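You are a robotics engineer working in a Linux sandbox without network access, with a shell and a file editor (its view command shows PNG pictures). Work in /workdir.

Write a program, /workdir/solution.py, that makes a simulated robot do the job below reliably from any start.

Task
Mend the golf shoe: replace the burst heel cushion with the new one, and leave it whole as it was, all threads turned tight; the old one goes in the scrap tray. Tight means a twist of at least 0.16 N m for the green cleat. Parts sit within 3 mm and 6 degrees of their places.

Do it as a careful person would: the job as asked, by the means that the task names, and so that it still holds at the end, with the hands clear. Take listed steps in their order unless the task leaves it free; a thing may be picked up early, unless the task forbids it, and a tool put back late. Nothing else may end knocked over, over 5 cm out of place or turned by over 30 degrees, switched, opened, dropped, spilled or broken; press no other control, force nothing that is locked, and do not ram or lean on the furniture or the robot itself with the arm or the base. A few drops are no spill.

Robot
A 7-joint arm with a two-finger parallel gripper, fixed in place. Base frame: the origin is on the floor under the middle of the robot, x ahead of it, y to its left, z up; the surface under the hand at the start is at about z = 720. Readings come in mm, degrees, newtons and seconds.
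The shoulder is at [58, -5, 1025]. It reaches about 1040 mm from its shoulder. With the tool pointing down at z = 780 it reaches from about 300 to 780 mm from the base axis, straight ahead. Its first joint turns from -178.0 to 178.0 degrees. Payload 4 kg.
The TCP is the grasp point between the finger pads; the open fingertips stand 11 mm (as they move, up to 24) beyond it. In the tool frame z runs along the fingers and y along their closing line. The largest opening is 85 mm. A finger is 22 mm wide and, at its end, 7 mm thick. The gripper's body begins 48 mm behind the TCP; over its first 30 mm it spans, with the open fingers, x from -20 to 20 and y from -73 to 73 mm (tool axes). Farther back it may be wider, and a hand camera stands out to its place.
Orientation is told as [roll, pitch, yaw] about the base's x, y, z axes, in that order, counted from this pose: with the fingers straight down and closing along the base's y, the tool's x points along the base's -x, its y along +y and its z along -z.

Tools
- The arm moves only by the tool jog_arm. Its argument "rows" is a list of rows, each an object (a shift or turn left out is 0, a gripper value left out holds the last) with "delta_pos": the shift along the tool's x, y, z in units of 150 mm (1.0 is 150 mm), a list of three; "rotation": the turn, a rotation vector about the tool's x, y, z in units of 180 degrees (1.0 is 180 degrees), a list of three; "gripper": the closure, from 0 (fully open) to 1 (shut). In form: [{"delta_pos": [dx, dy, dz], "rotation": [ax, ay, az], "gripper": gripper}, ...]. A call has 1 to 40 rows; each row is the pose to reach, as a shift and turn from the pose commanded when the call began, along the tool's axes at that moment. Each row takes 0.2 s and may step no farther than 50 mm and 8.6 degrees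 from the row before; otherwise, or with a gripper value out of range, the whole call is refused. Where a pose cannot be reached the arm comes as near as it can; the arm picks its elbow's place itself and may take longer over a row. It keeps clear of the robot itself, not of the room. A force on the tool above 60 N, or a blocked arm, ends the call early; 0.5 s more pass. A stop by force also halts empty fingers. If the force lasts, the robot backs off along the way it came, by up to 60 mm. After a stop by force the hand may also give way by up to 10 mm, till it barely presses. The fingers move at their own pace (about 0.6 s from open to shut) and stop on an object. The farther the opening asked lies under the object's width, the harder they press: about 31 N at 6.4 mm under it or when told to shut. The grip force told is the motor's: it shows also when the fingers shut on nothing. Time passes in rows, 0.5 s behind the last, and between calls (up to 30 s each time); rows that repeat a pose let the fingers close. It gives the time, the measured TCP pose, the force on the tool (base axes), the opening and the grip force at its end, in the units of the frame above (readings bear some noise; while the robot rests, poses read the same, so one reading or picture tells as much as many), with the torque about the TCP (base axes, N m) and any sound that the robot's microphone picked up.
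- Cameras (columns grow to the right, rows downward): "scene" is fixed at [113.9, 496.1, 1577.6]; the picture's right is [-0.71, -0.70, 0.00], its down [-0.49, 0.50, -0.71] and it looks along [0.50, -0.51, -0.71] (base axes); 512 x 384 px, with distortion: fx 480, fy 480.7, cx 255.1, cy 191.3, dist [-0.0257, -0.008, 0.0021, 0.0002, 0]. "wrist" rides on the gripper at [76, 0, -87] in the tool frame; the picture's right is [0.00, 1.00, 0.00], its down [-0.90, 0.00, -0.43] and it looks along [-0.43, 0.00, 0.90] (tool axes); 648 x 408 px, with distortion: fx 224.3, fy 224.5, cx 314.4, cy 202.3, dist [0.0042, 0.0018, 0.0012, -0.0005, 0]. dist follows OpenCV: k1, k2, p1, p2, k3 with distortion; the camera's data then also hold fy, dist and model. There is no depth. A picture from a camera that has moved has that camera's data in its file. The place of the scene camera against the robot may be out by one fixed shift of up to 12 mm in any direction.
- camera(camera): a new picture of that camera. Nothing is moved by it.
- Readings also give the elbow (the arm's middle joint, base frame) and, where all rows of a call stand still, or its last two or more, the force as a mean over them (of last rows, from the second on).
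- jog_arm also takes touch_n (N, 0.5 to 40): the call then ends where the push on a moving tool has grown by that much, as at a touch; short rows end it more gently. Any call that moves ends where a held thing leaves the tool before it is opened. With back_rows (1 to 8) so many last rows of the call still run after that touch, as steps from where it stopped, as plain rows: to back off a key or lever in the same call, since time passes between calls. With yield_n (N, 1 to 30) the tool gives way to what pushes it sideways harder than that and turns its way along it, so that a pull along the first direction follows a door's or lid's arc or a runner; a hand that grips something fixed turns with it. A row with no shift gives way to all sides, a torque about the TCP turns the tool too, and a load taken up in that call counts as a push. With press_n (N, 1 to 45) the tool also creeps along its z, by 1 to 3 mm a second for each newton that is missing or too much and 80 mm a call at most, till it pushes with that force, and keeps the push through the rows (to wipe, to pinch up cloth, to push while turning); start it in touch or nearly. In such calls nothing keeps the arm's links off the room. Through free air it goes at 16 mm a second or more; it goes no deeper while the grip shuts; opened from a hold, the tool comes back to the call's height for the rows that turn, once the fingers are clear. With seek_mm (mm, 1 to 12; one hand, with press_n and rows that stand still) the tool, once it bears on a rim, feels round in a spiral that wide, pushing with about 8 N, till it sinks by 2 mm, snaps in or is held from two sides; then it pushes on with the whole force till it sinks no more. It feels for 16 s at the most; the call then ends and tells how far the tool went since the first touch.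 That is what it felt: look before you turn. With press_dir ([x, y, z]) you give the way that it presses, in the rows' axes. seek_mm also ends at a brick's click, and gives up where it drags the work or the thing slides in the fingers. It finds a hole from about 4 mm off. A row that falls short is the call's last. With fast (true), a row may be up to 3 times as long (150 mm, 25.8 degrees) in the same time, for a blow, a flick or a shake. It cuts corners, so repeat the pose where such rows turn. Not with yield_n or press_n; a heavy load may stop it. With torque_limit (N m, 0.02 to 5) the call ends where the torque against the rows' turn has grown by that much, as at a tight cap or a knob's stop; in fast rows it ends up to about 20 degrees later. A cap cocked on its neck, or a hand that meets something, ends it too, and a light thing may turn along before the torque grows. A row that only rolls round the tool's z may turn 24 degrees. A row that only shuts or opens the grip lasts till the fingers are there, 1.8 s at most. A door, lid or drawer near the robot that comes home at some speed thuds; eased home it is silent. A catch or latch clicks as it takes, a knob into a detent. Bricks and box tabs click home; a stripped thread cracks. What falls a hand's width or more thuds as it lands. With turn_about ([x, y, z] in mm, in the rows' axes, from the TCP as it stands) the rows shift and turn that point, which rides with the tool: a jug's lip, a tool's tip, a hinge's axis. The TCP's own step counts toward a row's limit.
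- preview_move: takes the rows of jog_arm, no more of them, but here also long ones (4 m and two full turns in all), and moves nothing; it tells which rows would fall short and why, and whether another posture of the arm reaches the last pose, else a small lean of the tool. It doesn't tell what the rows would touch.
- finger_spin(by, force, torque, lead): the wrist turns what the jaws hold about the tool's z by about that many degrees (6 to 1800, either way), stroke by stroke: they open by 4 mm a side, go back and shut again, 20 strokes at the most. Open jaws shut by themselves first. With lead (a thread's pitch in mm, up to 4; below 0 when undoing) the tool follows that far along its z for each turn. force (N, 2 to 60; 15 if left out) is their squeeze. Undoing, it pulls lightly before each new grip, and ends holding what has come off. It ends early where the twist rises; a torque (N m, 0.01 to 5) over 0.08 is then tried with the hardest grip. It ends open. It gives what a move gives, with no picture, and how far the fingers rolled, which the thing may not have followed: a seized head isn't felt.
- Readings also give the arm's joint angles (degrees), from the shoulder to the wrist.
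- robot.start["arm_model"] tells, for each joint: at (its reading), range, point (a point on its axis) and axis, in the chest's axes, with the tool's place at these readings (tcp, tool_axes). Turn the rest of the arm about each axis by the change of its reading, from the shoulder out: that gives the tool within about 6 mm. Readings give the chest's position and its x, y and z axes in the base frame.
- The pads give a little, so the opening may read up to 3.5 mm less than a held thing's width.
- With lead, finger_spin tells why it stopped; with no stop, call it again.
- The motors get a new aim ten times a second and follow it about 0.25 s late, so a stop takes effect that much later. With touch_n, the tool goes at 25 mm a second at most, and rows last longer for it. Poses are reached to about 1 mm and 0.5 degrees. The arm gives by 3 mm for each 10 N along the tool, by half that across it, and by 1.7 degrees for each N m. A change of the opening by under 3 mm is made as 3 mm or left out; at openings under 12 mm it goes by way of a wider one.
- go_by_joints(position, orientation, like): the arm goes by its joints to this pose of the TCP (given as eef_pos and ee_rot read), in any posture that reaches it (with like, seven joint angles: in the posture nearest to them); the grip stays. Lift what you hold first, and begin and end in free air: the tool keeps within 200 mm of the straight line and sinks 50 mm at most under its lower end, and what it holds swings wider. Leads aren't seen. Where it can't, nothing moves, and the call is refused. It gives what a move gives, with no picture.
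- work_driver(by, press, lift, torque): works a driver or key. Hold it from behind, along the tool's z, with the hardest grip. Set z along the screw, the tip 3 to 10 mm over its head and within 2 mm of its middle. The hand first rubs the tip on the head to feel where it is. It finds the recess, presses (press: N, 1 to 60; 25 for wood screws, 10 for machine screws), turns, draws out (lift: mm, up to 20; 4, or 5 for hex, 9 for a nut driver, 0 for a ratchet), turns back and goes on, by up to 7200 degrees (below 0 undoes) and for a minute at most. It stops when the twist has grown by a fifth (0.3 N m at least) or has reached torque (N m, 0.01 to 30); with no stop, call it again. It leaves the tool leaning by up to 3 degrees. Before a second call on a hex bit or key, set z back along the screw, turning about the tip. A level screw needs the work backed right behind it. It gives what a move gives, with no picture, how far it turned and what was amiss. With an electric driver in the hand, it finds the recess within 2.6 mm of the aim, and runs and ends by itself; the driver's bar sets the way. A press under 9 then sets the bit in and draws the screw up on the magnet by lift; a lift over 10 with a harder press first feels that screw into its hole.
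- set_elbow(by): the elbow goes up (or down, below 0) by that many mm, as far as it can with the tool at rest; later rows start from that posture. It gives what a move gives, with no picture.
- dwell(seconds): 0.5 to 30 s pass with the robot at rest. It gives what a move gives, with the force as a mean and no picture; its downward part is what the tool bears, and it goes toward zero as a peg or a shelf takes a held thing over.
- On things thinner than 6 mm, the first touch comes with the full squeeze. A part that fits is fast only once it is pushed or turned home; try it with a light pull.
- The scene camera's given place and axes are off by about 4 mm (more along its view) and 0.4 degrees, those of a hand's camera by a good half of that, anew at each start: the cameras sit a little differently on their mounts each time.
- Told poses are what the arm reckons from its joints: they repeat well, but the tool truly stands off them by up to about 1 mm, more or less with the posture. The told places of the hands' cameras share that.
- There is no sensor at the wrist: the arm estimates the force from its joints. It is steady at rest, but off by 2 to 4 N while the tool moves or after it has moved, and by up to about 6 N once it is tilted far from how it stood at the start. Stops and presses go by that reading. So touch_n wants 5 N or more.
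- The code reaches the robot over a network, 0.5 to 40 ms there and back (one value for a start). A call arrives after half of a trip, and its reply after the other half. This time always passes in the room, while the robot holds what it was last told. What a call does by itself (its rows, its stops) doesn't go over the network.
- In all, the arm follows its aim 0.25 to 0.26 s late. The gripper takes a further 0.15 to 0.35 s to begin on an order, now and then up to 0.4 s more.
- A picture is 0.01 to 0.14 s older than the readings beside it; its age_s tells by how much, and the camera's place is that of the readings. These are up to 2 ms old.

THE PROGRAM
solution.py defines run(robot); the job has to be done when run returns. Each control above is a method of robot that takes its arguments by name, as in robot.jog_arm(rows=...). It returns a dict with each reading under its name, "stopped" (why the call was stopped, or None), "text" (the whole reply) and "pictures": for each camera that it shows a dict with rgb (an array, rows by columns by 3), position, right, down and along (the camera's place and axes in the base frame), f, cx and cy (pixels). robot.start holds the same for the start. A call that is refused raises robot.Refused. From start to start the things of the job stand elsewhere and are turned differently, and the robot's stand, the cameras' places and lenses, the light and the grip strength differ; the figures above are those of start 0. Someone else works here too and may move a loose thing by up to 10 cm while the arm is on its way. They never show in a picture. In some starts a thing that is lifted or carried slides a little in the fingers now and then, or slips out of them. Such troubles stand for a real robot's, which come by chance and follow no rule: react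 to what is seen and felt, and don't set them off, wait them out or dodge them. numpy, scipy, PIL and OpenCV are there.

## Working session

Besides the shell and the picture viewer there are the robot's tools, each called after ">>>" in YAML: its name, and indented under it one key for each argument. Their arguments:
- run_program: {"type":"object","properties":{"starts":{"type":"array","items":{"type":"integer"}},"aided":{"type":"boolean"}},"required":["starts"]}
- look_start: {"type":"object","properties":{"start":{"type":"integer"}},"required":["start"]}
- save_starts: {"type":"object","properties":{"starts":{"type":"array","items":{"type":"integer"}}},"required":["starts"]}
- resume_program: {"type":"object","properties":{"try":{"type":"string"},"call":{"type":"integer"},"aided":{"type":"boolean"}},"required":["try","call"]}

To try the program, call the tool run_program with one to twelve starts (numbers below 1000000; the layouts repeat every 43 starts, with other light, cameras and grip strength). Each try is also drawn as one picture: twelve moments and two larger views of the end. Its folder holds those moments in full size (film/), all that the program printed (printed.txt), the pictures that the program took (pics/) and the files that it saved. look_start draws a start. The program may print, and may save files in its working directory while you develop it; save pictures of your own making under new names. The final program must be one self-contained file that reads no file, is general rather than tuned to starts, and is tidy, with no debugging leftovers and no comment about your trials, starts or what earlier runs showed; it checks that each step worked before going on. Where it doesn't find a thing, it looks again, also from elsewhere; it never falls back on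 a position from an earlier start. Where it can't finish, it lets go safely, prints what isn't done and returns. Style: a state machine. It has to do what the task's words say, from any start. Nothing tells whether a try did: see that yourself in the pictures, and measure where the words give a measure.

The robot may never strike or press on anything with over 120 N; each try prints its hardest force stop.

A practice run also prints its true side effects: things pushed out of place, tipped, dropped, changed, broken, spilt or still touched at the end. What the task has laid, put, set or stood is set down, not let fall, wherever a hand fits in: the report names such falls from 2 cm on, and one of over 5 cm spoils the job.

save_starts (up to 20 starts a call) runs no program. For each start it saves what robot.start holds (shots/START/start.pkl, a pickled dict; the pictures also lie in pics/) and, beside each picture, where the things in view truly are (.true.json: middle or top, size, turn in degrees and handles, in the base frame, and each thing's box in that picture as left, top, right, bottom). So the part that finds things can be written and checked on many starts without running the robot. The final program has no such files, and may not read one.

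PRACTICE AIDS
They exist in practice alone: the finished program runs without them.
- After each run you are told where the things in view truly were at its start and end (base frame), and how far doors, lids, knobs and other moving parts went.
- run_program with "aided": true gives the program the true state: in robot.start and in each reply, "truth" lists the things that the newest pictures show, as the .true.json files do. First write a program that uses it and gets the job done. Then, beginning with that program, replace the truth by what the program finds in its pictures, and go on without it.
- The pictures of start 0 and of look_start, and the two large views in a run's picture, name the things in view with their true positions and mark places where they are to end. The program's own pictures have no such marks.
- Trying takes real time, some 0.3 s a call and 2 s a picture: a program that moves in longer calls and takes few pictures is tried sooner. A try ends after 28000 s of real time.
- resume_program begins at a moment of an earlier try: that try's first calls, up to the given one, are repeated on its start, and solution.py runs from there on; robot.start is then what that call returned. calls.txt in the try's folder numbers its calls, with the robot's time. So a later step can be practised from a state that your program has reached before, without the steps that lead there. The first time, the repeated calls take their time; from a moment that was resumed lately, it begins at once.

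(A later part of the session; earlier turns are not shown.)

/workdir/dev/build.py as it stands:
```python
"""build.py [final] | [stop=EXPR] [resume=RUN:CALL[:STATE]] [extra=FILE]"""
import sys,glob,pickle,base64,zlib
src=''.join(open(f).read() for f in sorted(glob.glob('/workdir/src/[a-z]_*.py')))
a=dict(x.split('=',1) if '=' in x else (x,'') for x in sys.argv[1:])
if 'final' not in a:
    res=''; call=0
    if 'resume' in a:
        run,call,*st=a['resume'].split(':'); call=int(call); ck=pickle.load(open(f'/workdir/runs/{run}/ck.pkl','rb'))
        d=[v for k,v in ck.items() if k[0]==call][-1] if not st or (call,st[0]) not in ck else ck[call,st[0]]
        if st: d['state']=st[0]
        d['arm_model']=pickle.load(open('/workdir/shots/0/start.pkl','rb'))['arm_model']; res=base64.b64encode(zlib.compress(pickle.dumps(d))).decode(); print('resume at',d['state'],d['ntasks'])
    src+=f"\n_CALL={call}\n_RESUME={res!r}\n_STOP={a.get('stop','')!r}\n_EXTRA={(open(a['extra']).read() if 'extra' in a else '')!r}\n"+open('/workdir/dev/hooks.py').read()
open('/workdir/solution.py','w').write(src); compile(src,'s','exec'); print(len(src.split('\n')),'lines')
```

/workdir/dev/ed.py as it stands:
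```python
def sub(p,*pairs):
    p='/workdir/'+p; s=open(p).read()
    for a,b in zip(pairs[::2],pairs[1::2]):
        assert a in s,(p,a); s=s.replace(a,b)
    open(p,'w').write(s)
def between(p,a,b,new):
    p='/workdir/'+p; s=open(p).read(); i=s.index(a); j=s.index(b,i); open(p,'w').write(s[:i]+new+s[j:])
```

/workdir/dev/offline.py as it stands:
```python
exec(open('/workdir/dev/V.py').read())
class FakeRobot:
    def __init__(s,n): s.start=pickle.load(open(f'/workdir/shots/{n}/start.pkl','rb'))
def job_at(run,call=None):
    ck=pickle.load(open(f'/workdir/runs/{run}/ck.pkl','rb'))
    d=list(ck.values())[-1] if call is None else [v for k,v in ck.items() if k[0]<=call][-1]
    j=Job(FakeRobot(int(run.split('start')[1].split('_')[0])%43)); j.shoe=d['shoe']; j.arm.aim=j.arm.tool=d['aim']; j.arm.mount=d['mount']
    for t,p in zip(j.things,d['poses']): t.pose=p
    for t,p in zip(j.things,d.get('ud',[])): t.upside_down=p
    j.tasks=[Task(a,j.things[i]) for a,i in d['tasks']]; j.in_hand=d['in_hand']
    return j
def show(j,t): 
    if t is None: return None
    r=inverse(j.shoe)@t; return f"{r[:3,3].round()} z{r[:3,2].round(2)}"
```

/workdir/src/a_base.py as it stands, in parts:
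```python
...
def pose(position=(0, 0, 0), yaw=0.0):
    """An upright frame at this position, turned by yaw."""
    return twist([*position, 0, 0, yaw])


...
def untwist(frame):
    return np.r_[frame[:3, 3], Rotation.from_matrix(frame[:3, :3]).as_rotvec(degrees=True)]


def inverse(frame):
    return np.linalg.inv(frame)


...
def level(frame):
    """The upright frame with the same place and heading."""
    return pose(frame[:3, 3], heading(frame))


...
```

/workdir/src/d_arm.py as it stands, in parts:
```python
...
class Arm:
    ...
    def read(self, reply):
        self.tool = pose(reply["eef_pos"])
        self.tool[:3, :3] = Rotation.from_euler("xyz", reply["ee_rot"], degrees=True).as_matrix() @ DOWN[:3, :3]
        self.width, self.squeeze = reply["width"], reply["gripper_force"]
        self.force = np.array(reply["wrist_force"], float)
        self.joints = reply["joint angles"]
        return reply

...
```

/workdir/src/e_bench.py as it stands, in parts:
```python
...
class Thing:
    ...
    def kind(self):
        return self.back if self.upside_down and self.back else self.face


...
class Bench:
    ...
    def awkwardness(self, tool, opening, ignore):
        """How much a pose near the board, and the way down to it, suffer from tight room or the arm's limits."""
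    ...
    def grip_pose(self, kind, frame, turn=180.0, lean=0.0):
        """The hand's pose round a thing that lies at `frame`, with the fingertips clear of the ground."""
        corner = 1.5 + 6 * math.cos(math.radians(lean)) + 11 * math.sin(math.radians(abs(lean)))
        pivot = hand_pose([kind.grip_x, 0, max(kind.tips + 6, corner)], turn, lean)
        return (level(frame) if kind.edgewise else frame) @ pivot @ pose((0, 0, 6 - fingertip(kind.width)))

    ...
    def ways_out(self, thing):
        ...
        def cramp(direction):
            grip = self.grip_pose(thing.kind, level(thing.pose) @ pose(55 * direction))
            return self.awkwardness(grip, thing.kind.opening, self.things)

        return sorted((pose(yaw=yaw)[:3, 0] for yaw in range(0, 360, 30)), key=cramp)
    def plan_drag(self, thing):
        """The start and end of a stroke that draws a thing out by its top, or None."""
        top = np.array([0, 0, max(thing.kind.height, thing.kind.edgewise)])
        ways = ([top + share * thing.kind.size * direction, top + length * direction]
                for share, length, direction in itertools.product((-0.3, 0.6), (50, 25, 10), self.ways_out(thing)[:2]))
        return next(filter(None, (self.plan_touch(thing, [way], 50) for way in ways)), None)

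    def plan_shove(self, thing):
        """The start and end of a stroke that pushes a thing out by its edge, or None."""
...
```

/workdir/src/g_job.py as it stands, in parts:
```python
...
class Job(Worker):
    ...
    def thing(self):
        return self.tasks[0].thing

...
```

>>> run_program:
  starts: [1,5,13,28,10,22,3,14,2,4,7,9]
  aided: true

```text
start 1: the program ran to its end; ended at 944 s after 547 calls; force stops 0; side effects: none; picture: runs/029_start1/film.png
truly, at the start (base frame, mm): new cushion middle [609.0, -248.0, 738.0], turned 176.0 degrees; orange heel wedge middle [634.0, 16.0, 868.0], turned -90.0 degrees; grey shank plate middle [634.0, -6.0, 881.0], turned -90.0 degrees; black heel tread middle [634.0, 16.0, 882.0], turned -90.0 degrees; green cleat middle [612.0, -100.0, 882.0], turned -90.0 degrees; green cleat middle [650.0, -100.0, 882.0], turned -90.0 degrees; green cleat middle [631.0, -142.0, 882.0], turned -90.0 degrees; green cleat middle [633.0, 46.0, 892.0], turned -90.0 degrees; green cleat middle [633.0, -16.0, 892.0], turned -90.0 degrees; scrap tray top [658.0, 250.0, 734.0], turned -90.0 degrees
truly, at the end (base frame, mm): orange heel wedge middle [634.0, 16.0, 868.0], turned -90.0 degrees; grey shank plate middle [634.0, -7.0, 881.0], turned -91.0 degrees; black heel tread middle [634.0, 15.0, 882.0], turned -90.0 degrees; green cleat middle [612.0, -100.0, 882.0], turned -90.0 degrees; green cleat middle [650.0, -100.0, 882.0], turned -90.0 degrees; green cleat middle [631.0, -142.0, 882.0], turned -90.0 degrees; green cleat middle [497.0, 79.0, 736.0], turned -45.0 degrees; green cleat middle [482.0, 34.0, 736.0], turned -48.0 degrees; burst heel cushion middle [658.0, 251.0, 742.0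], turned -90.0 degrees; scrap tray top [658.0, 250.0, 734.0], turned -90.0 degrees; golf shoe middle [633.0, -49.0, 813.0], turned -90.0 degrees; golf shoe board middle [598.0, -50.0, 725.0], turned -90.0 degrees; scrap tray middle [658.0, 250.0, 742.0], turned -90.0 degrees; leaflet middle [865.0, -339.0, 853.0], turned -91.0 degrees
find_shoe | uns par | uns par | loc app par DROP recover loc split loc topple postpone loc app par app tip_over app | loc app drag loc app drag loc app loc app par app tip_over app | loc app par app tip_over app | app scrap check_scrap | loc app ins | app par app ins | app ins | app ins | real 2118

start 5: the program ran to its end; ended at 1056 s after 606 calls; force stops 0; side effects: none; picture: runs/029_start5/film.png
truly, at the start (base frame, mm): new cushion middle [554.0, -215.0, 738.0], turned 7.0 degrees; orange heel wedge middle [634.0, 16.0, 868.0], turned -90.0 degrees; grey shank plate middle [634.0, -6.0, 881.0], turned -90.0 degrees; black heel tread middle [634.0, 16.0, 882.0], turned -90.0 degrees; green cleat middle [612.0, -100.0, 882.0], turned -90.0 degrees; green cleat middle [650.0, -100.0, 882.0], turned -90.0 degrees; green cleat middle [631.0, -142.0, 882.0], turned -90.0 degrees; green cleat middle [633.0, 46.0, 892.0], turned -90.0 degrees; green cleat middle [633.0, -16.0, 892.0], turned -90.0 degrees; scrap tray top [658.0, 250.0, 734.0], turned -90.0 degrees; golf shoe middle [633.0, -49.0, 813.0], turned -90.0 degrees
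truly, at the end (base frame, mm): orange heel wedge middle [635.0, 16.0, 868.0], turned -90.0 degrees; grey shank plate middle [633.0, -6.0, 881.0], turned -90.0 degrees; black heel tread middle [634.0, 15.0, 882.0], turned -90.0 degrees; green cleat middle [612.0, -100.0, 882.0], turned -90.0 degrees; green cleat middle [650.0, -100.0, 882.0], turned -90.0 degrees; green cleat middle [631.0, -142.0, 882.0], turned -90.0 degrees; green cleat middle [503.0, 68.0, 736.0], turned -46.0 degrees; green cleat middle [484.0, 10.0, 736.0], turned -21.0 degrees; burst heel cushion middle [658.0, 251.0, 742.0], turned -90.0 degrees; scrap tray top [658.0, 250.0, 734.0], turned -90.0 degrees; golf shoe middle [633.0, -49.0, 813.0], turned -90.0 degrees; golf shoe board middle [598.0, -50.0, 725.0], turned -90.0 degrees; scrap tray middle [658.0, 250.0, 742.0], turned -90.0 degrees
find_shoe | uns par | uns par | loc app par DROP recover loc split loc topple postpone loc topple postpone loc app drag loc app tip_over app | loc topple postpone loc app loc app back_off loc app par app tip_over app | loc app tip_over app | app scrap check_scrap | loc app par app ins | app ins | app ins | app ins | real 2303

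start 13: the program ran to its end; ended at 1289 s after 700 calls; force stops 0; side effects: none; picture: runs/029_start13/film.png
truly, at the start (base frame, mm): new cushion middle [636.0, -122.0, 738.0], turned 19.0 degrees; orange heel wedge middle [634.0, 116.0, 868.0], turned -90.0 degrees; grey shank plate middle [634.0, 94.0, 881.0], turned -90.0 degrees; black heel tread middle [634.0, 116.0, 882.0], turned -90.0 degrees; green cleat middle [612.0, 0.0, 882.0], turned -90.0 degrees; green cleat middle [650.0, 0.0, 882.0], turned -90.0 degrees; green cleat middle [631.0, -42.0, 882.0], turned -90.0 degrees; green cleat middle [633.0, 146.0, 892.0], turned -90.0 degrees; green cleat middle [633.0, 84.0, 892.0], turned -90.0 degrees; scrap tray top [658.0, 350.0, 734.0], turned -90.0 degrees
truly, at the end (base frame, mm): orange heel wedge middle [634.0, 116.0, 868.0], turned -90.0 degrees; grey shank plate middle [634.0, 94.0, 881.0], turned -90.0 degrees; black heel tread middle [634.0, 115.0, 882.0], turned -90.0 degrees; green cleat middle [612.0, 0.0, 882.0], turned -90.0 degrees; green cleat middle [650.0, 0.0, 882.0], turned -90.0 degrees; green cleat middle [631.0, -42.0, 882.0], turned -90.0 degrees; green cleat middle [505.0, 335.0, 736.0], turned -75.0 degrees; green cleat middle [475.0, 211.0, 736.0], turned -49.0 degrees; burst heel cushion middle [658.0, 351.0, 742.0], turned -90.0 degrees; scrap tray top [658.0, 350.0, 734.0], turned -90.0 degrees; golf shoe middle [633.0, 51.0, 813.0], turned -90.0 degrees; golf shoe board middle [598.0, 50.0, 725.0], turned -90.0 degrees; scrap tray middle [658.0, 350.0, 742.0], turned -90.0 degrees; leaflet middle [875.0, -242.0, 853.0], turned -90.0 degrees
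find_shoe | uns par recover loc app par | uns par | loc app par | app scrap check_scrap | loc app par app ins | app ins DROP recover loc split loc topple postpone loc app drag loc app drag loc app drag loc app app drag loc app app drag loc app par app tip_over app | loc app par app tip_over app | loc app drag loc app tip_over recover loc app loc app par app app app tip_over app | app par app ins | app ins | app ins | real 2818

start 28: the program ran to its end; ended at 1346 s after 813 calls; force stops 0; side effects: none; picture: runs/029_start28/film.png
truly, at the start (base frame, mm): new cushion middle [653.0, -9.0, 738.0], turned -178.0 degrees; orange heel wedge middle [634.0, 216.0, 868.0], turned -90.0 degrees; grey shank plate middle [634.0, 194.0, 881.0], turned -90.0 degrees; black heel tread middle [634.0, 216.0, 882.0], turned -90.0 degrees; green cleat middle [612.0, 100.0, 882.0], turned -90.0 degrees; green cleat middle [650.0, 100.0, 882.0], turned -90.0 degrees; green cleat middle [631.0, 58.0, 882.0], turned -90.0 degrees; green cleat middle [633.0, 246.0, 892.0], turned -90.0 degrees; green cleat middle [633.0, 184.0, 892.0], turned -90.0 degrees; scrap tray top [658.0, 450.0, 734.0], turned -90.0 degrees
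truly, at the end (base frame, mm): orange heel wedge middle [635.0, 215.0, 868.0], turned -90.0 degrees; grey shank plate middle [634.0, 194.0, 881.0], turned -90.0 degrees; black heel tread middle [635.0, 215.0, 882.0], turned -90.0 degrees; green cleat middle [612.0, 100.0, 882.0], turned -90.0 degrees; green cleat middle [650.0, 100.0, 882.0], turned -90.0 degrees; green cleat middle [631.0, 58.0, 882.0], turned -90.0 degrees; green cleat middle [503.0, 268.0, 736.0], turned -45.0 degrees; green cleat middle [480.0, 183.0, 736.0], turned -40.0 degrees; burst heel cushion middle [659.0, 451.0, 742.0], turned -14.0 degrees; scrap tray top [658.0, 450.0, 734.0], turned -90.0 degrees; golf shoe middle [633.0, 151.0, 813.0], turned -90.0 degrees; golf shoe board middle [598.0, 150.0, 725.0], turned -90.0 degrees; scrap tray middle [658.0, 450.0, 742.0], turned -90.0 degrees
find_shoe | uns par | uns par | loc app par | app scrap check_scrap | loc app par app ins recover loc app ins | app ins DROP recover loc split loc topple postpone loc topple postpone loc app drag loc app drag loc app drag loc app drag loc app par app recover loc app tip_over app | loc topple postpone loc app drag loc app tip_over app recover loc app par app | loc app app par app app app app app app app tip_over app | app recover loc app ins | app ins | app ins | real 2931

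start 10: the program ran to its end; ended at 1392 s after 836 calls; force stops 0; side effects: none; picture: runs/029_start10/film.png
truly, at the start (base frame, mm): new cushion middle [664.0, -374.0, 738.0], turned -148.0 degrees; orange heel wedge middle [634.0, -84.0, 868.0], turned -90.0 degrees; grey shank plate middle [634.0, -106.0, 881.0], turned -90.0 degrees; black heel tread middle [634.0, -84.0, 882.0], turned -90.0 degrees; green cleat middle [612.0, -200.0, 882.0], turned -90.0 degrees; green cleat middle [650.0, -200.0, 882.0], turned -90.0 degrees; green cleat middle [631.0, -242.0, 882.0], turned -90.0 degrees; green cleat middle [633.0, -54.0, 892.0], turned -90.0 degrees; green cleat middle [633.0, -116.0, 892.0], turned -90.0 degrees; scrap tray top [658.0, 150.0, 734.0], turned -90.0 degrees; golf shoe middle [633.0, -149.0, 813.0], turned -90.0 degrees
truly, at the end (base frame, mm): orange heel wedge middle [635.0, -84.0, 868.0], turned -90.0 degrees; grey shank plate middle [634.0, -105.0, 881.0], turned -90.0 degrees; black heel tread middle [634.0, -85.0, 882.0], turned -90.0 degrees; green cleat middle [612.0, -200.0, 882.0], turned -90.0 degrees; green cleat middle [650.0, -200.0, 882.0], turned -90.0 degrees; green cleat middle [631.0, -242.0, 882.0], turned -90.0 degrees; green cleat middle [503.0, 135.0, 736.0], turned -45.0 degrees; green cleat middle [484.0, -66.0, 736.0], turned -74.0 degrees; burst heel cushion middle [662.0, 155.0, 742.0], turned -88.0 degrees; scrap tray top [661.0, 151.0, 734.0], turned -88.0 degrees; golf shoe middle [633.0, -149.0, 813.0], turned -90.0 degrees; golf shoe board middle [598.0, -150.0, 725.0], turned -90.0 degrees; scrap tray middle [661.0, 151.0, 742.0], turned -88.0 degrees; leaflet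 middle [877.0, -416.0, 853.0], turned -87.0 degrees
find_shoe | uns par | uns par recover loc app par | loc app par | app scrap check_scrap | loc app app ins ins | app ins DROP recover loc split loc topple postpone loc topple postpone loc app app drag loc app par app tip_over app | loc topple postpone loc app drag loc app recover loc app tip_over app | loc app par app app drag loc app drag loc app drag loc app app loc app app app drag loc app app par app app app loc app tip_over app | app ins | app recover loc app ins | app par app ins | real 3051

start 22: the program ran to its end; ended at 1004 s after 612 calls; force stops 0; side effects: none; picture: runs/029_start22/film.png
truly, at the start (base frame, mm): new cushion middle [700.0, -117.0, 738.0], turned 55.0 degrees; orange heel wedge middle [634.0, 116.0, 868.0], turned -90.0 degrees; grey shank plate middle [634.0, 94.0, 881.0], turned -90.0 degrees; black heel tread middle [634.0, 116.0, 882.0], turned -90.0 degrees; green cleat middle [612.0, 0.0, 882.0], turned -90.0 degrees; green cleat middle [650.0, 0.0, 882.0], turned -90.0 degrees; green cleat middle [631.0, -42.0, 882.0], turned -90.0 degrees; green cleat middle [633.0, 146.0, 892.0], turned -90.0 degrees; green cleat middle [633.0, 84.0, 892.0], turned -90.0 degrees; scrap tray top [658.0, 350.0, 734.0], turned -90.0 degrees; golf shoe middle [633.0, 51.0, 813.0], turned -90.0 degrees
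truly, at the end (base frame, mm): orange heel wedge middle [634.0, 116.0, 868.0], turned -90.0 degrees; grey shank plate middle [635.0, 95.0, 881.0], turned -90.0 degrees; black heel tread middle [634.0, 115.0, 882.0], turned -90.0 degrees; green cleat middle [612.0, 0.0, 882.0], turned -90.0 degrees; green cleat middle [650.0, 0.0, 882.0], turned -90.0 degrees; green cleat middle [631.0, -42.0, 882.0], turned -90.0 degrees; green cleat middle [492.0, 167.0, 736.0], turned -55.0 degrees; green cleat middle [501.0, 108.0, 736.0], turned -44.0 degrees; burst heel cushion middle [658.0, 354.0, 742.0], turned -91.0 degrees; scrap tray top [658.0, 350.0, 734.0], turned -90.0 degrees; golf shoe middle [633.0, 51.0, 813.0], turned -90.0 degrees; golf shoe board middle [598.0, 50.0, 725.0], turned -90.0 degrees; scrap tray middle [658.0, 350.0, 742.0], turned -90.0 degrees; leaflet middle [871.0, -180.0, 853.0], turned -88.0 degrees
find_shoe | uns par | uns par | loc app par DROP recover loc split loc topple postpone loc app tip_over app | loc app back_off loc app drag loc app loc app drag loc app tip_over recover loc app tip_over app | loc app par app loc app app app loc app app app app loc app app app tip_over app | app scrap check_scrap | loc app par app ins | app ins recover loc app ins | app ins | app ins | real 2217

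start 3: the program ran to its end; ended at 349 s after 92 calls; force stops 0; side effects: none; picture: runs/029_start3/film.png
truly, at the start (base frame, mm): new cushion middle [669.0, -320.0, 738.0], turned 36.0 degrees; orange heel wedge middle [634.0, -84.0, 868.0], turned -90.0 degrees; grey shank plate middle [634.0, -106.0, 881.0], turned -90.0 degrees; black heel tread middle [634.0, -84.0, 882.0], turned -90.0 degrees; green cleat middle [612.0, -200.0, 882.0], turned -90.0 degrees; green cleat middle [650.0, -200.0, 882.0], turned -90.0 degrees; green cleat middle [631.0, -242.0, 882.0], turned -90.0 degrees; green cleat middle [633.0, -54.0, 892.0], turned -90.0 degrees; green cleat middle [633.0, -116.0, 892.0], turned -90.0 degrees; scrap tray top [658.0, 150.0, 734.0], turned -90.0 degrees
truly, at the end (base frame, mm): new cushion middle [669.0, -320.0, 738.0], turned 36.0 degrees; orange heel wedge middle [634.0, -84.0, 868.0], turned -90.0 degrees; grey shank plate middle [634.0, -106.0, 881.0], turned -90.0 degrees; black heel tread middle [634.0, -84.0, 882.0], turned -90.0 degrees; green cleat middle [612.0, -200.0, 882.0], turned -90.0 degrees; green cleat middle [650.0, -200.0, 882.0], turned -90.0 degrees; green cleat middle [631.0, -242.0, 882.0], turned -90.0 degrees; green cleat middle [504.0, 136.0, 736.0], turned -45.0 degrees; green cleat middle [588.0, -86.0, 752.0], turned -35.0 degrees; scrap tray top [658.0, 150.0, 734.0], turned -90.0 degrees; golf shoe middle [633.0, -149.0, 813.0], turned -90.0 degrees; golf shoe board middle [598.0, -150.0, 725.0], turned -90.0 degrees; scrap tray middle [658.0, 150.0, 742.0], turned -90.0 degrees
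Stopped: there is no room to reach the front heel cleat.
Not done: unscrew the front heel cleat.
Not done: set aside the heel's three layers.
Not done: scrap the burst cushion.
Not done: fit the new cushion.
Not done: fit the heel's three layers.
Not done: fit the front heel cleat.
Not done: fit the rear heel cleat.
Not done: tighten the front heel cleat.
Not done: tighten the rear heel cleat.
Not done: look in the tray for the burst cushion.
Not done: look over the heel's three layers.
find_shoe | uns par | uns par DROP recover loc app drag loc app drag loc app drag real 828

start 14: the program ran to its end; ended at 1420 s after 783 calls; force stops 0; side effects: none; picture: runs/029_start14/film.png
truly, at the start (base frame, mm): new cushion middle [704.0, -121.0, 738.0], turned -58.0 degrees; orange heel wedge middle [634.0, 116.0, 868.0], turned -90.0 degrees; grey shank plate middle [634.0, 94.0, 881.0], turned -90.0 degrees; black heel tread middle [634.0, 116.0, 882.0], turned -90.0 degrees; green cleat middle [612.0, 0.0, 882.0], turned -90.0 degrees; green cleat middle [650.0, 0.0, 882.0], turned -90.0 degrees; green cleat middle [631.0, -42.0, 882.0], turned -90.0 degrees; green cleat middle [633.0, 146.0, 892.0], turned -90.0 degrees; green cleat middle [633.0, 84.0, 892.0], turned -90.0 degrees; scrap tray top [658.0, 350.0, 734.0], turned -90.0 degrees
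truly, at the end (base frame, mm): orange heel wedge middle [634.0, 115.0, 868.0], turned -90.0 degrees; grey shank plate middle [634.0, 95.0, 881.0], turned -90.0 degrees; black heel tread middle [634.0, 115.0, 882.0], turned -90.0 degrees; green cleat middle [612.0, 0.0, 882.0], turned -90.0 degrees; green cleat middle [650.0, 0.0, 882.0], turned -90.0 degrees; green cleat middle [631.0, -42.0, 882.0], turned -90.0 degrees; green cleat middle [497.0, 169.0, 736.0], turned -42.0 degrees; green cleat middle [433.0, 77.0, 731.0], turned -83.0 degrees; burst heel cushion middle [657.0, 352.0, 742.0], turned -90.0 degrees; scrap tray top [658.0, 350.0, 734.0], turned -90.0 degrees; golf shoe middle [633.0, 51.0, 813.0], turned -90.0 degrees; golf shoe board middle [598.0, 50.0, 725.0], turned -90.0 degrees; scrap tray middle [658.0, 350.0, 742.0], turned -90.0 degrees; leaflet middle [880.0, -191.0, 853.0], turned -93.0 degrees
find_shoe | uns par | uns par | loc app par DROP recover loc split loc topple postpone loc app drag loc app app drag loc app loc app loc app par app tip_over app | loc app drag loc app drag loc app drag loc app drag loc app drag loc app app drag loc app drag loc app drag loc app tip_over app | loc app par app app app tip_over app | app scrap check_scrap | loc app par app recover loc app loc app ins | app recover loc app loc app ins | app ins | app ins | real 2891

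start 2: the program ran to its end; ended at 928 s after 506 calls; force stops 0; side effects: none; picture: runs/029_start2/film.png
truly, at the start (base frame, mm): new cushion middle [726.0, -102.0, 738.0], turned -54.0 degrees; orange heel wedge middle [684.0, 166.0, 868.0], turned -90.0 degrees; grey shank plate middle [684.0, 144.0, 881.0], turned -90.0 degrees; black heel tread middle [684.0, 166.0, 882.0], turned -90.0 degrees; green cleat middle [662.0, 50.0, 882.0], turned -90.0 degrees; green cleat middle [700.0, 50.0, 882.0], turned -90.0 degrees; green cleat middle [681.0, 8.0, 882.0], turned -90.0 degrees; green cleat middle [683.0, 196.0, 892.0], turned -90.0 degrees; green cleat middle [683.0, 134.0, 892.0], turned -90.0 degrees; scrap tray top [708.0, 400.0, 734.0], turned -90.0 degrees
truly, at the end (base frame, mm): orange heel wedge middle [684.0, 165.0, 868.0], turned -91.0 degrees; grey shank plate middle [684.0, 143.0, 881.0], turned -91.0 degrees; black heel tread middle [685.0, 165.0, 882.0], turned -91.0 degrees; green cleat middle [662.0, 50.0, 882.0], turned -90.0 degrees; green cleat middle [700.0, 50.0, 882.0], turned -90.0 degrees; green cleat middle [681.0, 8.0, 882.0], turned -90.0 degrees; green cleat middle [548.0, 222.0, 736.0], turned -45.0 degrees; green cleat middle [520.0, 162.0, 736.0], turned -50.0 degrees; burst heel cushion middle [709.0, 402.0, 742.0], turned 1.0 degrees; scrap tray top [708.0, 400.0, 734.0], turned -90.0 degrees; golf shoe middle [683.0, 101.0, 813.0], turned -90.0 degrees; golf shoe board middle [648.0, 100.0, 725.0], turned -90.0 degrees; scrap tray middle [708.0, 400.0, 742.0], turned -90.0 degrees; leaflet middle [913.0, -201.0, 853.0], turned -90.0 degrees
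find_shoe | uns par | uns par | loc app par | app scrap check_scrap | loc app par app ins | app ins DROP recover loc split loc topple postpone loc app tip_over app | loc app par app | loc app drag loc app drag loc app app drag loc app tip_over app | app ins | app ins | app ins | real 2263

start 4: the program ran to its end; ended at 1203 s after 623 calls; force stops 0; side effects: none; picture: runs/029_start4/film.png
truly, at the start (base frame, mm): new cushion middle [669.0, -54.0, 738.0], turned -132.0 degrees; orange heel wedge middle [684.0, 166.0, 868.0], turned -90.0 degrees; grey shank plate middle [684.0, 144.0, 881.0], turned -90.0 degrees; black heel tread middle [684.0, 166.0, 882.0], turned -90.0 degrees; green cleat middle [662.0, 50.0, 882.0], turned -90.0 degrees; green cleat middle [700.0, 50.0, 882.0], turned -90.0 degrees; green cleat middle [681.0, 8.0, 882.0], turned -90.0 degrees; green cleat middle [683.0, 196.0, 892.0], turned -90.0 degrees; green cleat middle [683.0, 134.0, 892.0], turned -90.0 degrees; scrap tray top [708.0, 400.0, 734.0], turned -90.0 degrees
truly, at the end (base frame, mm): orange heel wedge middle [684.0, 166.0, 868.0], turned -90.0 degrees; grey shank plate middle [684.0, 144.0, 881.0], turned -90.0 degrees; black heel tread middle [685.0, 165.0, 882.0], turned -90.0 degrees; green cleat middle [662.0, 50.0, 882.0], turned -90.0 degrees; green cleat middle [700.0, 50.0, 882.0], turned -90.0 degrees; green cleat middle [681.0, 8.0, 882.0], turned -90.0 degrees; green cleat middle [553.0, 218.0, 736.0], turned -45.0 degrees; green cleat middle [527.0, 173.0, 736.0], turned -57.0 degrees; burst heel cushion middle [709.0, 402.0, 742.0], turned 0.0 degrees; scrap tray top [708.0, 400.0, 734.0], turned -90.0 degrees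; golf shoe middle [683.0, 101.0, 813.0], turned -90.0 degrees; golf shoe board middle [648.0, 100.0, 725.0], turned -90.0 degrees; scrap tray middle [708.0, 400.0, 742.0], turned -90.0 degrees
find_shoe | uns par | uns par | loc app par DROP recover loc split loc topple postpone loc app tip_over app | loc app drag loc app drag loc app drag loc app drag loc app drag loc app drag loc app drag loc app drag loc app drag loc app app drag loc app drag loc app drag loc app app par app tip_over app | loc app tip_over app | app scrap check_scrap | loc app par app ins | app ins | app ins | app ins | real 2669

start 7: the program ran to its end; ended at 602 s after 278 calls; force stops 0; side effects: none; picture: runs/029_start7/film.png
truly, at the start (base frame, mm): new cushion middle [664.0, -17.0, 738.0], turned -145.0 degrees; orange heel wedge middle [634.0, 216.0, 868.0], turned -90.0 degrees; grey shank plate middle [634.0, 194.0, 881.0], turned -90.0 degrees; black heel tread middle [634.0, 216.0, 882.0], turned -90.0 degrees; green cleat middle [612.0, 100.0, 882.0], turned -90.0 degrees; green cleat middle [650.0, 100.0, 882.0], turned -90.0 degrees; green cleat middle [631.0, 58.0, 882.0], turned -90.0 degrees; green cleat middle [633.0, 246.0, 892.0], turned -90.0 degrees; green cleat middle [633.0, 184.0, 892.0], turned -90.0 degrees; scrap tray top [658.0, 450.0, 734.0], turned -90.0 degrees; golf shoe middle [633.0, 151.0, 813.0], turned -90.0 degrees
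truly, at the end (base frame, mm): orange heel wedge middle [634.0, 215.0, 868.0], turned -90.0 degrees; grey shank plate middle [634.0, 193.0, 881.0], turned -90.0 degrees; black heel tread middle [634.0, 215.0, 882.0], turned -90.0 degrees; green cleat middle [612.0, 100.0, 882.0], turned -90.0 degrees; green cleat middle [650.0, 100.0, 882.0], turned -90.0 degrees; green cleat middle [631.0, 58.0, 882.0], turned -90.0 degrees; green cleat middle [503.0, 270.0, 736.0], turned -40.0 degrees; green cleat middle [503.0, 207.0, 736.0], turned -45.0 degrees; burst heel cushion middle [659.0, 451.0, 742.0], turned 166.0 degrees; scrap tray top [658.0, 450.0, 734.0], turned -90.0 degrees; golf shoe middle [633.0, 151.0, 813.0], turned -90.0 degrees; golf shoe board middle [598.0, 150.0, 725.0], turned -90.0 degrees; scrap tray middle [658.0, 450.0, 742.0], turned -90.0 degrees
find_shoe | uns par DROP recover loc app drag loc app drag loc app par | uns par | loc app par | app scrap recover loc app scrap check_scrap | loc app par app ins | app ins | real 1449

start 9: the program ran to its end; ended at 922 s after 527 calls; force stops 0; side effects: none; picture: runs/029_start9/film.png
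truly, at the start (base frame, mm): new cushion middle [586.0, -391.0, 738.0], turned 103.0 degrees; orange heel wedge middle [634.0, -134.0, 868.0], turned -90.0 degrees; grey shank plate middle [634.0, -156.0, 881.0], turned -90.0 degrees; black heel tread middle [634.0, -134.0, 882.0], turned -90.0 degrees; green cleat middle [612.0, -250.0, 882.0], turned -90.0 degrees; green cleat middle [650.0, -250.0, 882.0], turned -90.0 degrees; green cleat middle [631.0, -292.0, 882.0], turned -90.0 degrees; green cleat middle [633.0, -104.0, 892.0], turned -90.0 degrees; green cleat middle [633.0, -166.0, 892.0], turned -90.0 degrees; scrap tray top [658.0, 100.0, 734.0], turned -90.0 degrees
truly, at the end (base frame, mm): orange heel wedge middle [634.0, -135.0, 868.0], turned -90.0 degrees; grey shank plate middle [634.0, -157.0, 881.0], turned -90.0 degrees; black heel tread middle [634.0, -135.0, 882.0], turned -90.0 degrees; green cleat middle [612.0, -250.0, 882.0], turned -90.0 degrees; green cleat middle [650.0, -250.0, 882.0], turned -90.0 degrees; green cleat middle [631.0, -292.0, 882.0], turned -90.0 degrees; green cleat middle [503.0, -83.0, 736.0], turned -90.0 degrees; green cleat middle [501.0, -131.0, 736.0], turned -91.0 degrees; burst heel cushion middle [659.0, 101.0, 742.0], turned -90.0 degrees; scrap tray top [658.0, 100.0, 734.0], turned -90.0 degrees; golf shoe middle [633.0, -199.0, 813.0], turned -90.0 degrees; golf shoe board middle [598.0, -200.0, 725.0], turned -90.0 degrees; scrap tray middle [658.0, 100.0, 742.0], turned -90.0 degrees; leaflet middle [882.0, -441.0, 853.0], turned -88.0 degrees
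find_shoe | uns par | uns par | loc app par DROP recover loc split loc topple postpone loc topple postpone loc app par app tip_over app | loc topple postpone loc app tip_over app | loc app tip_over app | app scrap check_scrap | loc app par app ins | app par app ins | app ins | app ins | real 2187
```

```bash
cd /workdir; rm -rf bak/src_029; cp -r src bak/src_029; n=$(grep -n "== drag" runs/029_start3/log.txt | head -1 | cut -d: -f1); sed -n "$((n-1)),\$p" runs/029_start3/log.txt | grep -v -E "^ *T (golf|scrap|new|burst|orange|grey|black|green cleat \[ ?(11|15|-22))" | grep -v -E "picture|watch" | sed -e 's/  */ /g; s/\[ /[/g; s/ \]/]/g' | cut -c1-240; for r in 4 14; do echo "#### $r"; awk '/^== /{s=$0; d=($2=="drag")} d&&/^==/{print} d&&/T orange|T grey/{print} d&&/touch_n.: (6|10)|press_n/{print}' runs/029_start$r/log.txt | sed -e 's/  */ /g; s/\[ /[/g; s/ \]/]/g; s/{.*}//; s/w 0.0.*q37//' | cut -c1-150 | head -64; done
```

```text
== approach the front heel cleat (call 61, real 722)
== drag the front heel cleat (call 61, real 722)
 T green cleat [0.2 -48.1 -108.1] -41.0 0
62 282s jog 1 [587.8 -22.3 1019.8] [-0.1 0.3 89.8] F [1.1 -0.8 -0.5] w 85.2 0.0 q37 20 -80 
63 285s jog 16 [569.4 -81.5 1010.3] [-0.1 0. -169.2] F [1.4 0.6 1.3] w 85.2 0.0 q37 -3 19 
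64 288s jog 8 [570.5 -80.4 964.4] [-0.1 49.7 -169.8] F [0. 1.4 -2.7] w 0.0 24.5 q37 -66 71 
65 291s jog 6 [569.8 -82.1 822.3] [0.4 50. -169.2] F [-1.2 2.1 -3.7] w 0.0 24.4 q37 -59 73 
66 295s jog 19 {'touch_n': 6.0} [570.1 -81.7 782.2] [0.4 50. -169.3] F [-1.8 1.9 -0.6] w 0.0 20.1 q37 -56 74 stopped in row 16: TOUCH
67 298s jog 16 {'press_n': 7, 'press_dir': [-0.766044443118978, -0.004487467619526245, 0.6427719454059102]} [545.7 -52.4 753.8] [0.9 51. -168.9] F [3. -3.7 10.] w 0.0 20.0 q37 -53 72 
68 299s jog 2 [542.3 -48.7 771.4] [-0.1 50. -169.4] F [0.3 1.2 -4.4] w 0.0 23.8 q37 -54 71 
== locate the front heel cleat (call 68, real 755)
 T green cleat [0.2 -47.1 -108.1] -36.0 0
69 302s jog 6 [542.3 -49.2 964.8] [-0.1 50. -169.4] F [-0.6 1.9 -3.1] w 0.0 23.9 q37 -72 68 
70 303s jog 3 [542.2 -48.8 1069.9] [0.1 49.9 -169.4] F [-0.4 1.5 -3.5] w 0.0 24.2 q37 -82 63 
71 311s go_ 0 [503.3 -144.6 1069.8] [-0.2 0.1 90.] F [1. -0.4 -0.2] w 0.0 24.0 q37 -9 -75 
72 313s jog 4 [584.9 -91.1 975.8] [0.2 -0.1 89.5] F [1. -0.1 0.9] w 0.0 24.1 q37 -8 -84 
 spot r260 n1 A [-3.68 -46.62 -126.23 3.51 2.15 102.81] sup 0.74 seen 1.00
74 314s jog 2 [585.8 -17.7 975.5] [0.2 0. 89.5] F [0.7 -1.2 0.3] w 0.0 24.4 q37 -8 -92 
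 spot r25 n2 A [-1.25 -46.76 -115.69 5.08 3.4 104.41] sup 0.89 seen 1.00
== approach the front heel cleat (call 75, real 773)
== drag the front heel cleat (call 75, real 773)
 T green cleat [0.2 -47.1 -108.1] -36.0 0
76 317s jog 1 [587.3 -19.1 1019.5] [0.2 -0.1 89.5] F [-1.4 0.8 1.4] w 0.0 24.2 q37 -8 -91 
77 321s jog 17 [569.4 -81.5 1009.9] [0.2 0.1 -165.8] F [0.9 0.8 -0.1] w 0.0 24.5 q37 -31 11 
78 323s jog 8 [569.4 -81.3 965.4] [-0.3 49.7 -166.1] F [0.3 2. -4.3] w 0.0 23.9 q37 -62 38 
79 326s jog 6 [570.2 -82. 823.1] [0.1 49.9 -165.8] F [0. 3.4 -1.9] w 0.0 24.0 q37 -44 46 
80 329s jog 19 {'touch_n': 6.0} [569.9 -82. 782.3] [0.1 49.9 -165.8] F [-1.4 0.3 -1.8] w 0.0 19.9 q37 -42 50 stopped in row 16: TOUCH
81 333s jog 16 {'press_n': 7, 'press_dir': [-0.7649214009184316, -0.0011242072421679544, 0.6441226487052447]} [544.8 -55.7 754.] [1.2 51.1 -165.4] F [4.5 -3.9 8.6] w 0.0 24.4 q37 -38 52 
82 334s jog 2 [540.8 -50.7 773.3] [-0.2 50.1 -166.] F [-0.5 2.3 -5.7] w 0.0 24.1 q37 -40 50 
== locate the front heel cleat (call 82, real 806)
 T green cleat [1.2 -45.1 -108.1] -35.0 0
83 336s jog 6 [541.1 -50.4 965.] [-0.1 50.1 -165.9] F [-1.3 1.6 -4.7] w 0.0 24.1 q37 -64 36 
84 337s jog 3 [541.3 -50.7 1070.4] [-0.1 50.1 -166.] F [0.1 1.9 -3.1] w 0.0 24.9 q37 -89 31 
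85 343s go_ 0 [502.7 -144.9 1070.8] [-0.2 -0.1 90.] F [1.4 -0.4 -0.9] w 0.0 24.2 q37 -9 -74 
86 344s jog 4 [633. -135.6 964.4] [0.4 0. 89.6] F [1.3 -0.9 0.4] w 85.2 0.0 q37 -6 -80 
87 345s jog 1 [633.2 -135.7 964.7] [0.3 0. 89.6] F [1.4 -1.2 0.2] w 85.2 0.0 q37 -7 -80 
89 348s jog 2 [586.2 -91.1 974.3] [-0.2 0.3 89.7] F [1.7 0.8 0.4] w 85.2 0.1 q37 -7 -84 
 spot r260 n1 A [-2.24 -45.13 -124.17 4.04 3.06 106.43] sup 0.82 seen 1.00
91 349s jog 2 [587.8 -20. 975.] [-0.1 0.4 89.6] F [0.7 -1.3 -0.1] w 85.2 0.0 q37 -7 -91 
 spot r25 n2 A [-0.09 -45.37 -117.45 2.34 1.52 105.89] sup 0.88 seen 1.00
== approach the front heel cleat (call 92, real 826)
== drag the front heel cleat (call 92, real 826)
 T green cleat [1.2 -45.1 -108.1] -35.0 0
#### 4
== drag the heel wedge (call 166, real 965)
 T orange heel wedge [83.3 -57. -107.3] -78.0 180
 T grey shank plate [207.4 -132.6 -124.3] 92.0 0
171 438s jog 19  [594.2 95.4 779.3] [0.1 -29.9 -36.4] F [-2.3 1.1 2.7]  -7 58 stopped in row 15: TOUCH
172 442s jog 16  [579.6 100.2 764.5] [0.3 -30.2 -36.6] F [3.9 -2.3 7.2]  -4 51 
== drag the heel wedge (call 180, real 1041)
 T orange heel wedge [84.3 -57. -107.3] -81.0 180
 T grey shank plate [207.4 -132.6 -124.3] 92.0 0
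185 472s jog 19  [589.5 97. 767.8] [-0.1 -30.2 -39.3] F [-2.4 0.8 1.5]  -6 55 stopped in row 17: TOUCH
186 476s jog 16  [576.8 103.2 764.5] [0.2 -30.4 -39.7] F [4.2 -2.6 6.7]  -5 51 
== drag the heel wedge (call 197, real 1115)
 T orange heel wedge [86.2 -64.9 -106.3] -88.0 139
 T grey shank plate [207.4 -132.6 -124.3] 92.0 0
202 505s jog 9  [579. 17.8 770.6] [-0.1 49.7 -178.1] F [-1.6 -0.3 0.5]  2 -2 
203 508s jog 15  [589.6 41.5 771.8] [0.3 50. -177.8] F [-1.9 -0.1 3.9]  1 -2 stopped in row 8: TOUCH
== drag the heel wedge (call 211, real 1161)
 T orange heel wedge [86.2 -64.9 -106.3] -89.0 139
 T grey shank plate [207.4 -132.6 -124.3] 92.0 0
214 532s jog 19  [582.2 92.8 763.7] [-0.2 40. 178.4] F [-2. 1.1 2.3]  55 -73 stopped in row 9: TOUCH
215 536s jog 16  [568.3 93.2 763.5] [-0.3 40.8 178.2] F [3.1 -0.3 7.4]  55 -72 
== drag the heel wedge (call 224, real 1225)
 T orange heel wedge [87.2 -64.8 -107.3] -89.0 142
 T grey shank plate [207.3 -133.5 -124.3] 92.0 0
229 561s jog 9  [577.4 17.2 770.8] [-0.2 49.7 -178.9] F [0.6 1.6 3.1]  20 -19 
230 563s jog 15  [590.4 41.6 772.8] [-0.2 49.8 -179.2] F [-0.9 0.2 2.7]  21 -22 stopped in row 8: TOUCH
== drag the heel wedge (call 238, real 1276)
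 T orange heel wedge [87.2 -64.8 -107.3] -89.0 141
 T grey shank plate [207.3 -133.5 -124.3] 92.0 0
242 594s jog 19  [588.6 80.8 768.7] [0.3 -30. -44.3] F [-2.6 0.6 0.6]  -26 48 stopped in row 18: TOUCH
243 598s jog 16  [574.9 80.3 764.5] [0.5 -30.3 -44.3] F [5.5 -0.4 9.2]  -26 44 
== drag the heel wedge (call 253, real 1339)
 T orange heel wedge [87.3 -65.7 -107.3] -89.0 143
 T grey shank plate [207.5 -133.4 -124.3] 92.0 0
258 626s jog 9  [576.4 18. 770.2] [-0.1 50. -179.1] F [-1. 0.2 1.4]  24 -23 
259 628s jog 15  [587.5 38.1 771.3] [0. 49.9 -178.5] F [-1.7 0.2 1.5]  23 -23 stopped in row 7: TOUCH
== drag the heel wedge (call 267, real 1387)
 T orange heel wedge [87.3 -65.7 -107.3] -89.0 143
 T grey shank plate [207.5 -133.4 -124.3] 92.0 0
271 657s jog 19  [588. 79.6 768.4] [0. -29.9 -43.6] F [0. -0.2 1.9]  -27 48 stopped in row 18: TOUCH
272 661s jog 16  [570.7 78.5 764.3] [0.1 -30.2 -43.7] F [0.3 1.1 7.]  -26 44 
== drag the heel wedge (call 282, real 1442)
 T orange heel wedge [87.3 -66. -107.3] -89.0 143
 T grey shank plate [207.5 -133.6 -124.3] 92.0 0
288 695s jog 9  [611.9 15.8 771.3] [-0.1 50. -179.] F [-2.9 -0.8 2.5]  20 -20 
289 699s jog 15  [610.6 87. 770.3] [0. 50. -178.9] F [0.3 -0.5 3.7]  18 -19 
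== drag the heel wedge (call 304, real 1542)
 T orange heel wedge [19.3 -74.2 -111.3] -87.0 155
 T grey shank plate [207.5 -133.6 -124.3] 92.0 0
311 745s jog 19  [616.3 145.1 780.8] [0. 49.9 -177.5] F [-1.4 -1.6 2.]  55 -67 stopped in row 13: TOUCH
312 749s jog 16  [549.3 142.5 766.7] [0. 49.9 -177.5] F [0.8 -0.9 2.8]  53 -64 
== drag the heel wedge (call 323, real 1629)
 T orange heel wedge [18.2 -74.1 -111.3] -87.0 154
 T grey shank plate [207.3 -133.5 -124.3] 92.0 0
328 780s jog 10  [608. 84.5 770.2] [0.1 40.1 -176.9] F [0. 1.6 2.]  39 -51 
329 783s jog 15  [604.3 155.7 769.8] [0.1 40.1 -176.9] F [1.3 -2.5 2.6]  38 -54 
== drag the heel wedge (call 336, real 1709)
 T orange heel wedge [-48.8 -87.2 -114.4] -81.0 162
 T grey shank plate [207.3 -133.5 -124.3] 92.0 0
340 810s jog 19  [600.8 200.8 780.9] [0. -29.9 -81.4] F [-1.3 1. -0.1]  -4 50 stopped in row 13: TOUCH
341 813s jog 16  [594.3 261.2 765.8] [0.4 -30.3 -82.] F [2. -5.8 10.9]  -4 48 
#### 14
== drag the shank plate (call 176, real 965)
 T orange heel wedge [44. -75.7 -105.2] -79.0 177
 T grey shank plate [34. -103.7 -117.2] -87.0 167
180 446s jog 9  [551.3 158. 764.4] [0.1 -30. -42.3] F [-0.4 -1.1 1.]  -34 41 
181 450s jog 15  [518.5 94. 765.4] [0.2 -30.1 -42.4] F [1.9 0.9 1.5]  -33 33 
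== drag the shank plate (call 197, real 1050)
 T orange heel wedge [75. -71.7 -106.2] -43.0 179
 T grey shank plate [80.9 -112.7 -117.2] -55.0 169
204 495s jog 19  [523.3 29.7 779.5] [-0.2 20.1 124.9] F [1.7 0.4 3.3]  9 -100 stopped in row 12: TOUCH
205 499s jog 16  [480.4 92.6 776.4] [-0.3 20.3 124.8] F [2.8 -1.7 6.4]  12 -109 
== drag the heel wedge (call 313, real 1356)
 T orange heel wedge [74.8 -65.9 -108.2] -81.0 145
 T grey shank plate [352.8 -131.9 -124.2] 91.0 0
318 687s jog 10  [535.6 -24.2 770.2] [0. 50.2 -170.7] F [0.1 0.1 0.5]  -55 69 
319 690s jog 15  [547.7 9.9 770.2] [0. 50.2 -170.7] F [0.2 0.3 1.5]  -56 66 stopped in row 10: TOUCH
== drag the heel wedge (call 327, real 1431)
 T orange heel wedge [48.8 -69.9 -110.2] -87.0 150
 T grey shank plate [352.8 -131.9 -124.2] 91.0 0
334 730s jog 19  [572.7 67.8 779.5] [-0.2 -50. -43.6] F [0.7 0.1 2.8]  -32 22 stopped in row 14: TOUCH
335 733s jog 16  [514. 100.2 766.1] [-0.2 -50. -43.6] F [1.3 -0.8 2.1]  -33 12 
== drag the heel wedge (call 347, real 1534)
 T orange heel wedge [48.8 -75.8 -108.2] -99.0 173
 T grey shank plate [352.8 -131.8 -124.2] 91.0 0
350 762s jog 9  [559.9 129.6 774.1] [-0.1 40. 171.6] F [1.9 -0.7 2.9]  -12 -162 
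351 766s jog 15  [548.6 58.9 774.] [-0.2 39.9 171.2] F [0.6 -0.9 1.6]  -24 -157 
== drag the heel wedge (call 357, real 1587)
 T orange heel wedge [110.8 -78.8 -113.2] -87.0 158
 T grey shank plate [352.8 -131.8 -124.2] 91.0 0
361 790s jog 19  [565. -2.6 786.1] [-0.3 -50.4 45.2] F [0.1 1.1 2.3]  -59 -32 stopped in row 11: TOUCH
362 794s jog 16  [497.2 -3.9 769.1] [0.2 -50. 44.8] F [-0.1 -0.9 2.]  -63 -33 
== drag the heel wedge (call 371, real 1657)
 T orange heel wedge [110.8 -78.7 -113.2] -87.0 158
 T grey shank plate [352.8 -131.8 -124.2] 91.0 0
375 817s jog 9  [552. -55.2 766.8] [0.2 40.2 -177.5] F [0.8 -1.1 1.8]  8 -8 
376 822s jog 15  [548.4 14.3 766.4] [0.2 40.2 -177.5] F [2. -1. 1.3]  8 -8 
== drag the heel wedge (call 390, real 1747)
 T orange heel wedge [41.8 -77.7 -112.2] -88.0 158
 T grey shank plate [352.8 -131.8 -124.2] 91.0 0
398 871s jog 19  [566.5 75.1 784.4] [0.7 -50.8 -44.2] F [0.9 -1. 0.9]  1 18 stopped in row 12: TOUCH
399 875s jog 16  [508. 106.5 769.9] [0.7 -50.8 -44.1] F [2.2 -0.3 1.3]  -2 10 
== drag the heel wedge (call 411, real 1837)
 T orange heel wedge [42.1 -77.7 -112.2] -88.0 158
 T grey shank plate [353.1 -131.8 -124.2] 91.0 0
415 904s jog 9  [551.1 12.8 768.1] [-0.1 40. -178.5] F [0.8 -0.6 0.6]  6 -6 
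416 908s jog 15  [550.2 83.4 768.4] [-0.1 39.9 -178.5] F [-1.3 -1.4 1.2]  6 -6 
== drag the heel wedge (call 423, real 1895)
 T orange heel wedge [-25.9 -84.7 -114.2] -86.0 161
 T grey shank plate [353.1 -131.8 -124.2] 91.0 0
427 930s jog 19  [552.3 128.9 779.9] [-0.2 40. -176.5] F [0.1 0. 2.8]  14 -14 stopped in row 13: TOUCH
428 934s jog 16  [518.1 181.1 766.8] [-0.1 40.4 -176.8] F [3.1 -6. 8.]  14 -15 
```

```bash
cd /workdir; cat > /tmp/e.py <<'EOF'
exec(open('/workdir/dev/ed.py').read())
sub('src/e_bench.py',
'''            grip = self.grip_pose(thing.kind, level(thing.pose) @ pose(55 * direction))
            return self.awkwardness(grip, thing.kind.opening, self.things)
''','''            grips = (self.grip_pose(thing.kind, level(thing.pose) @ pose(length * direction)) for length in (55, 140))
            return sum(self.awkwardness(grip, thing.kind.opening, self.things) for grip in grips)
''')
EOF
python3 /tmp/e.py; cat > /tmp/t.py <<'EOF'
exec(open('/workdir/dev/offline.py').read())
import time,re
for run,k in (('029_start14',12),('029_start4',12),('029_start7',3),('029_start28',4)):
    L=open(f'runs/{run}/log.txt').read()
    for m in list(re.finditer(r'== drag (.*) \(call (\d+)',L))[:k:2]:
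        j=job_at(run,int(m.group(2))); th=j.thing
        a=j.plan_drag(th); b=j.plan_shove(th)
        d=lambda s: s and (inverse(j.shoe)[:3,:3]@(s[1][:3,3]-s[0][:3,3]))[:2].round().tolist()
        print(run,th.name,untwist(inverse(j.shoe)@th.pose).round()[:3],'drag',d(a),'shove',d(b))
EOF
python3 /tmp/t.py
```

```text
029_start14 the shank plate [  13. -106. -124.] drag [-65.0, -42.0] shove [63.0, -33.0]
029_start14 the heel wedge [  73.  -62. -117.] drag [3.0, -18.0] shove [70.0, 12.0]
029_start14 the heel wedge [  49.  -75. -114.] drag [-10.0, -65.0] shove [70.0, -11.0]
029_start14 the heel wedge [ 109.  -76. -122.] drag [-30.0, -59.0] shove [71.0, 3.0]
029_start14 the heel wedge [  42.  -75. -120.] drag [-31.0, -58.0] shove [-71.0, -2.0]
029_start4 the heel wedge [  84.  -57. -114.] drag [-7.0, -17.0] shove None
029_start4 the heel wedge [  86.  -60. -116.] drag [1.0, -18.0] shove [-71.0, -3.0]
029_start4 the heel wedge [  87.  -60. -115.] drag [0.0, -18.0] shove [-71.0, -1.0]
029_start4 the heel wedge [  87.  -60. -116.] drag [0.0, -18.0] shove [-71.0, -2.0]
029_start4 the heel wedge [  87.  -61. -116.] drag [0.0, -18.0] shove [-71.0, -2.0]
029_start4 the heel wedge [  19.  -71. -119.] drag [4.0, -66.0] shove [-71.0, -4.0]
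029_start7 the rear heel cleat [ -36.  -39. -116.] drag [-12.0, -41.0] shove [-49.0, 51.0]
029_start28 the heel wedge [  22.  -61. -115.] drag [1.0, -18.0] shove [-71.0, -3.0]
029_start28 the heel wedge [  13.  -62. -112.] drag [2.0, -18.0] shove [-71.0, -7.0]
```

```bash
cd /workdir; python3 dev/build.py final; awk 'length>120' solution.py; python3 /tmp/u.py; grep -n -i -E "truth|pickle|open\(|_JOB|hook" solution.py; rm -rf bak/src_030; cp -r src bak/src_030; cp solution.py bak/final_030.py
```

```text
1680 lines
unused arg is_red b
```

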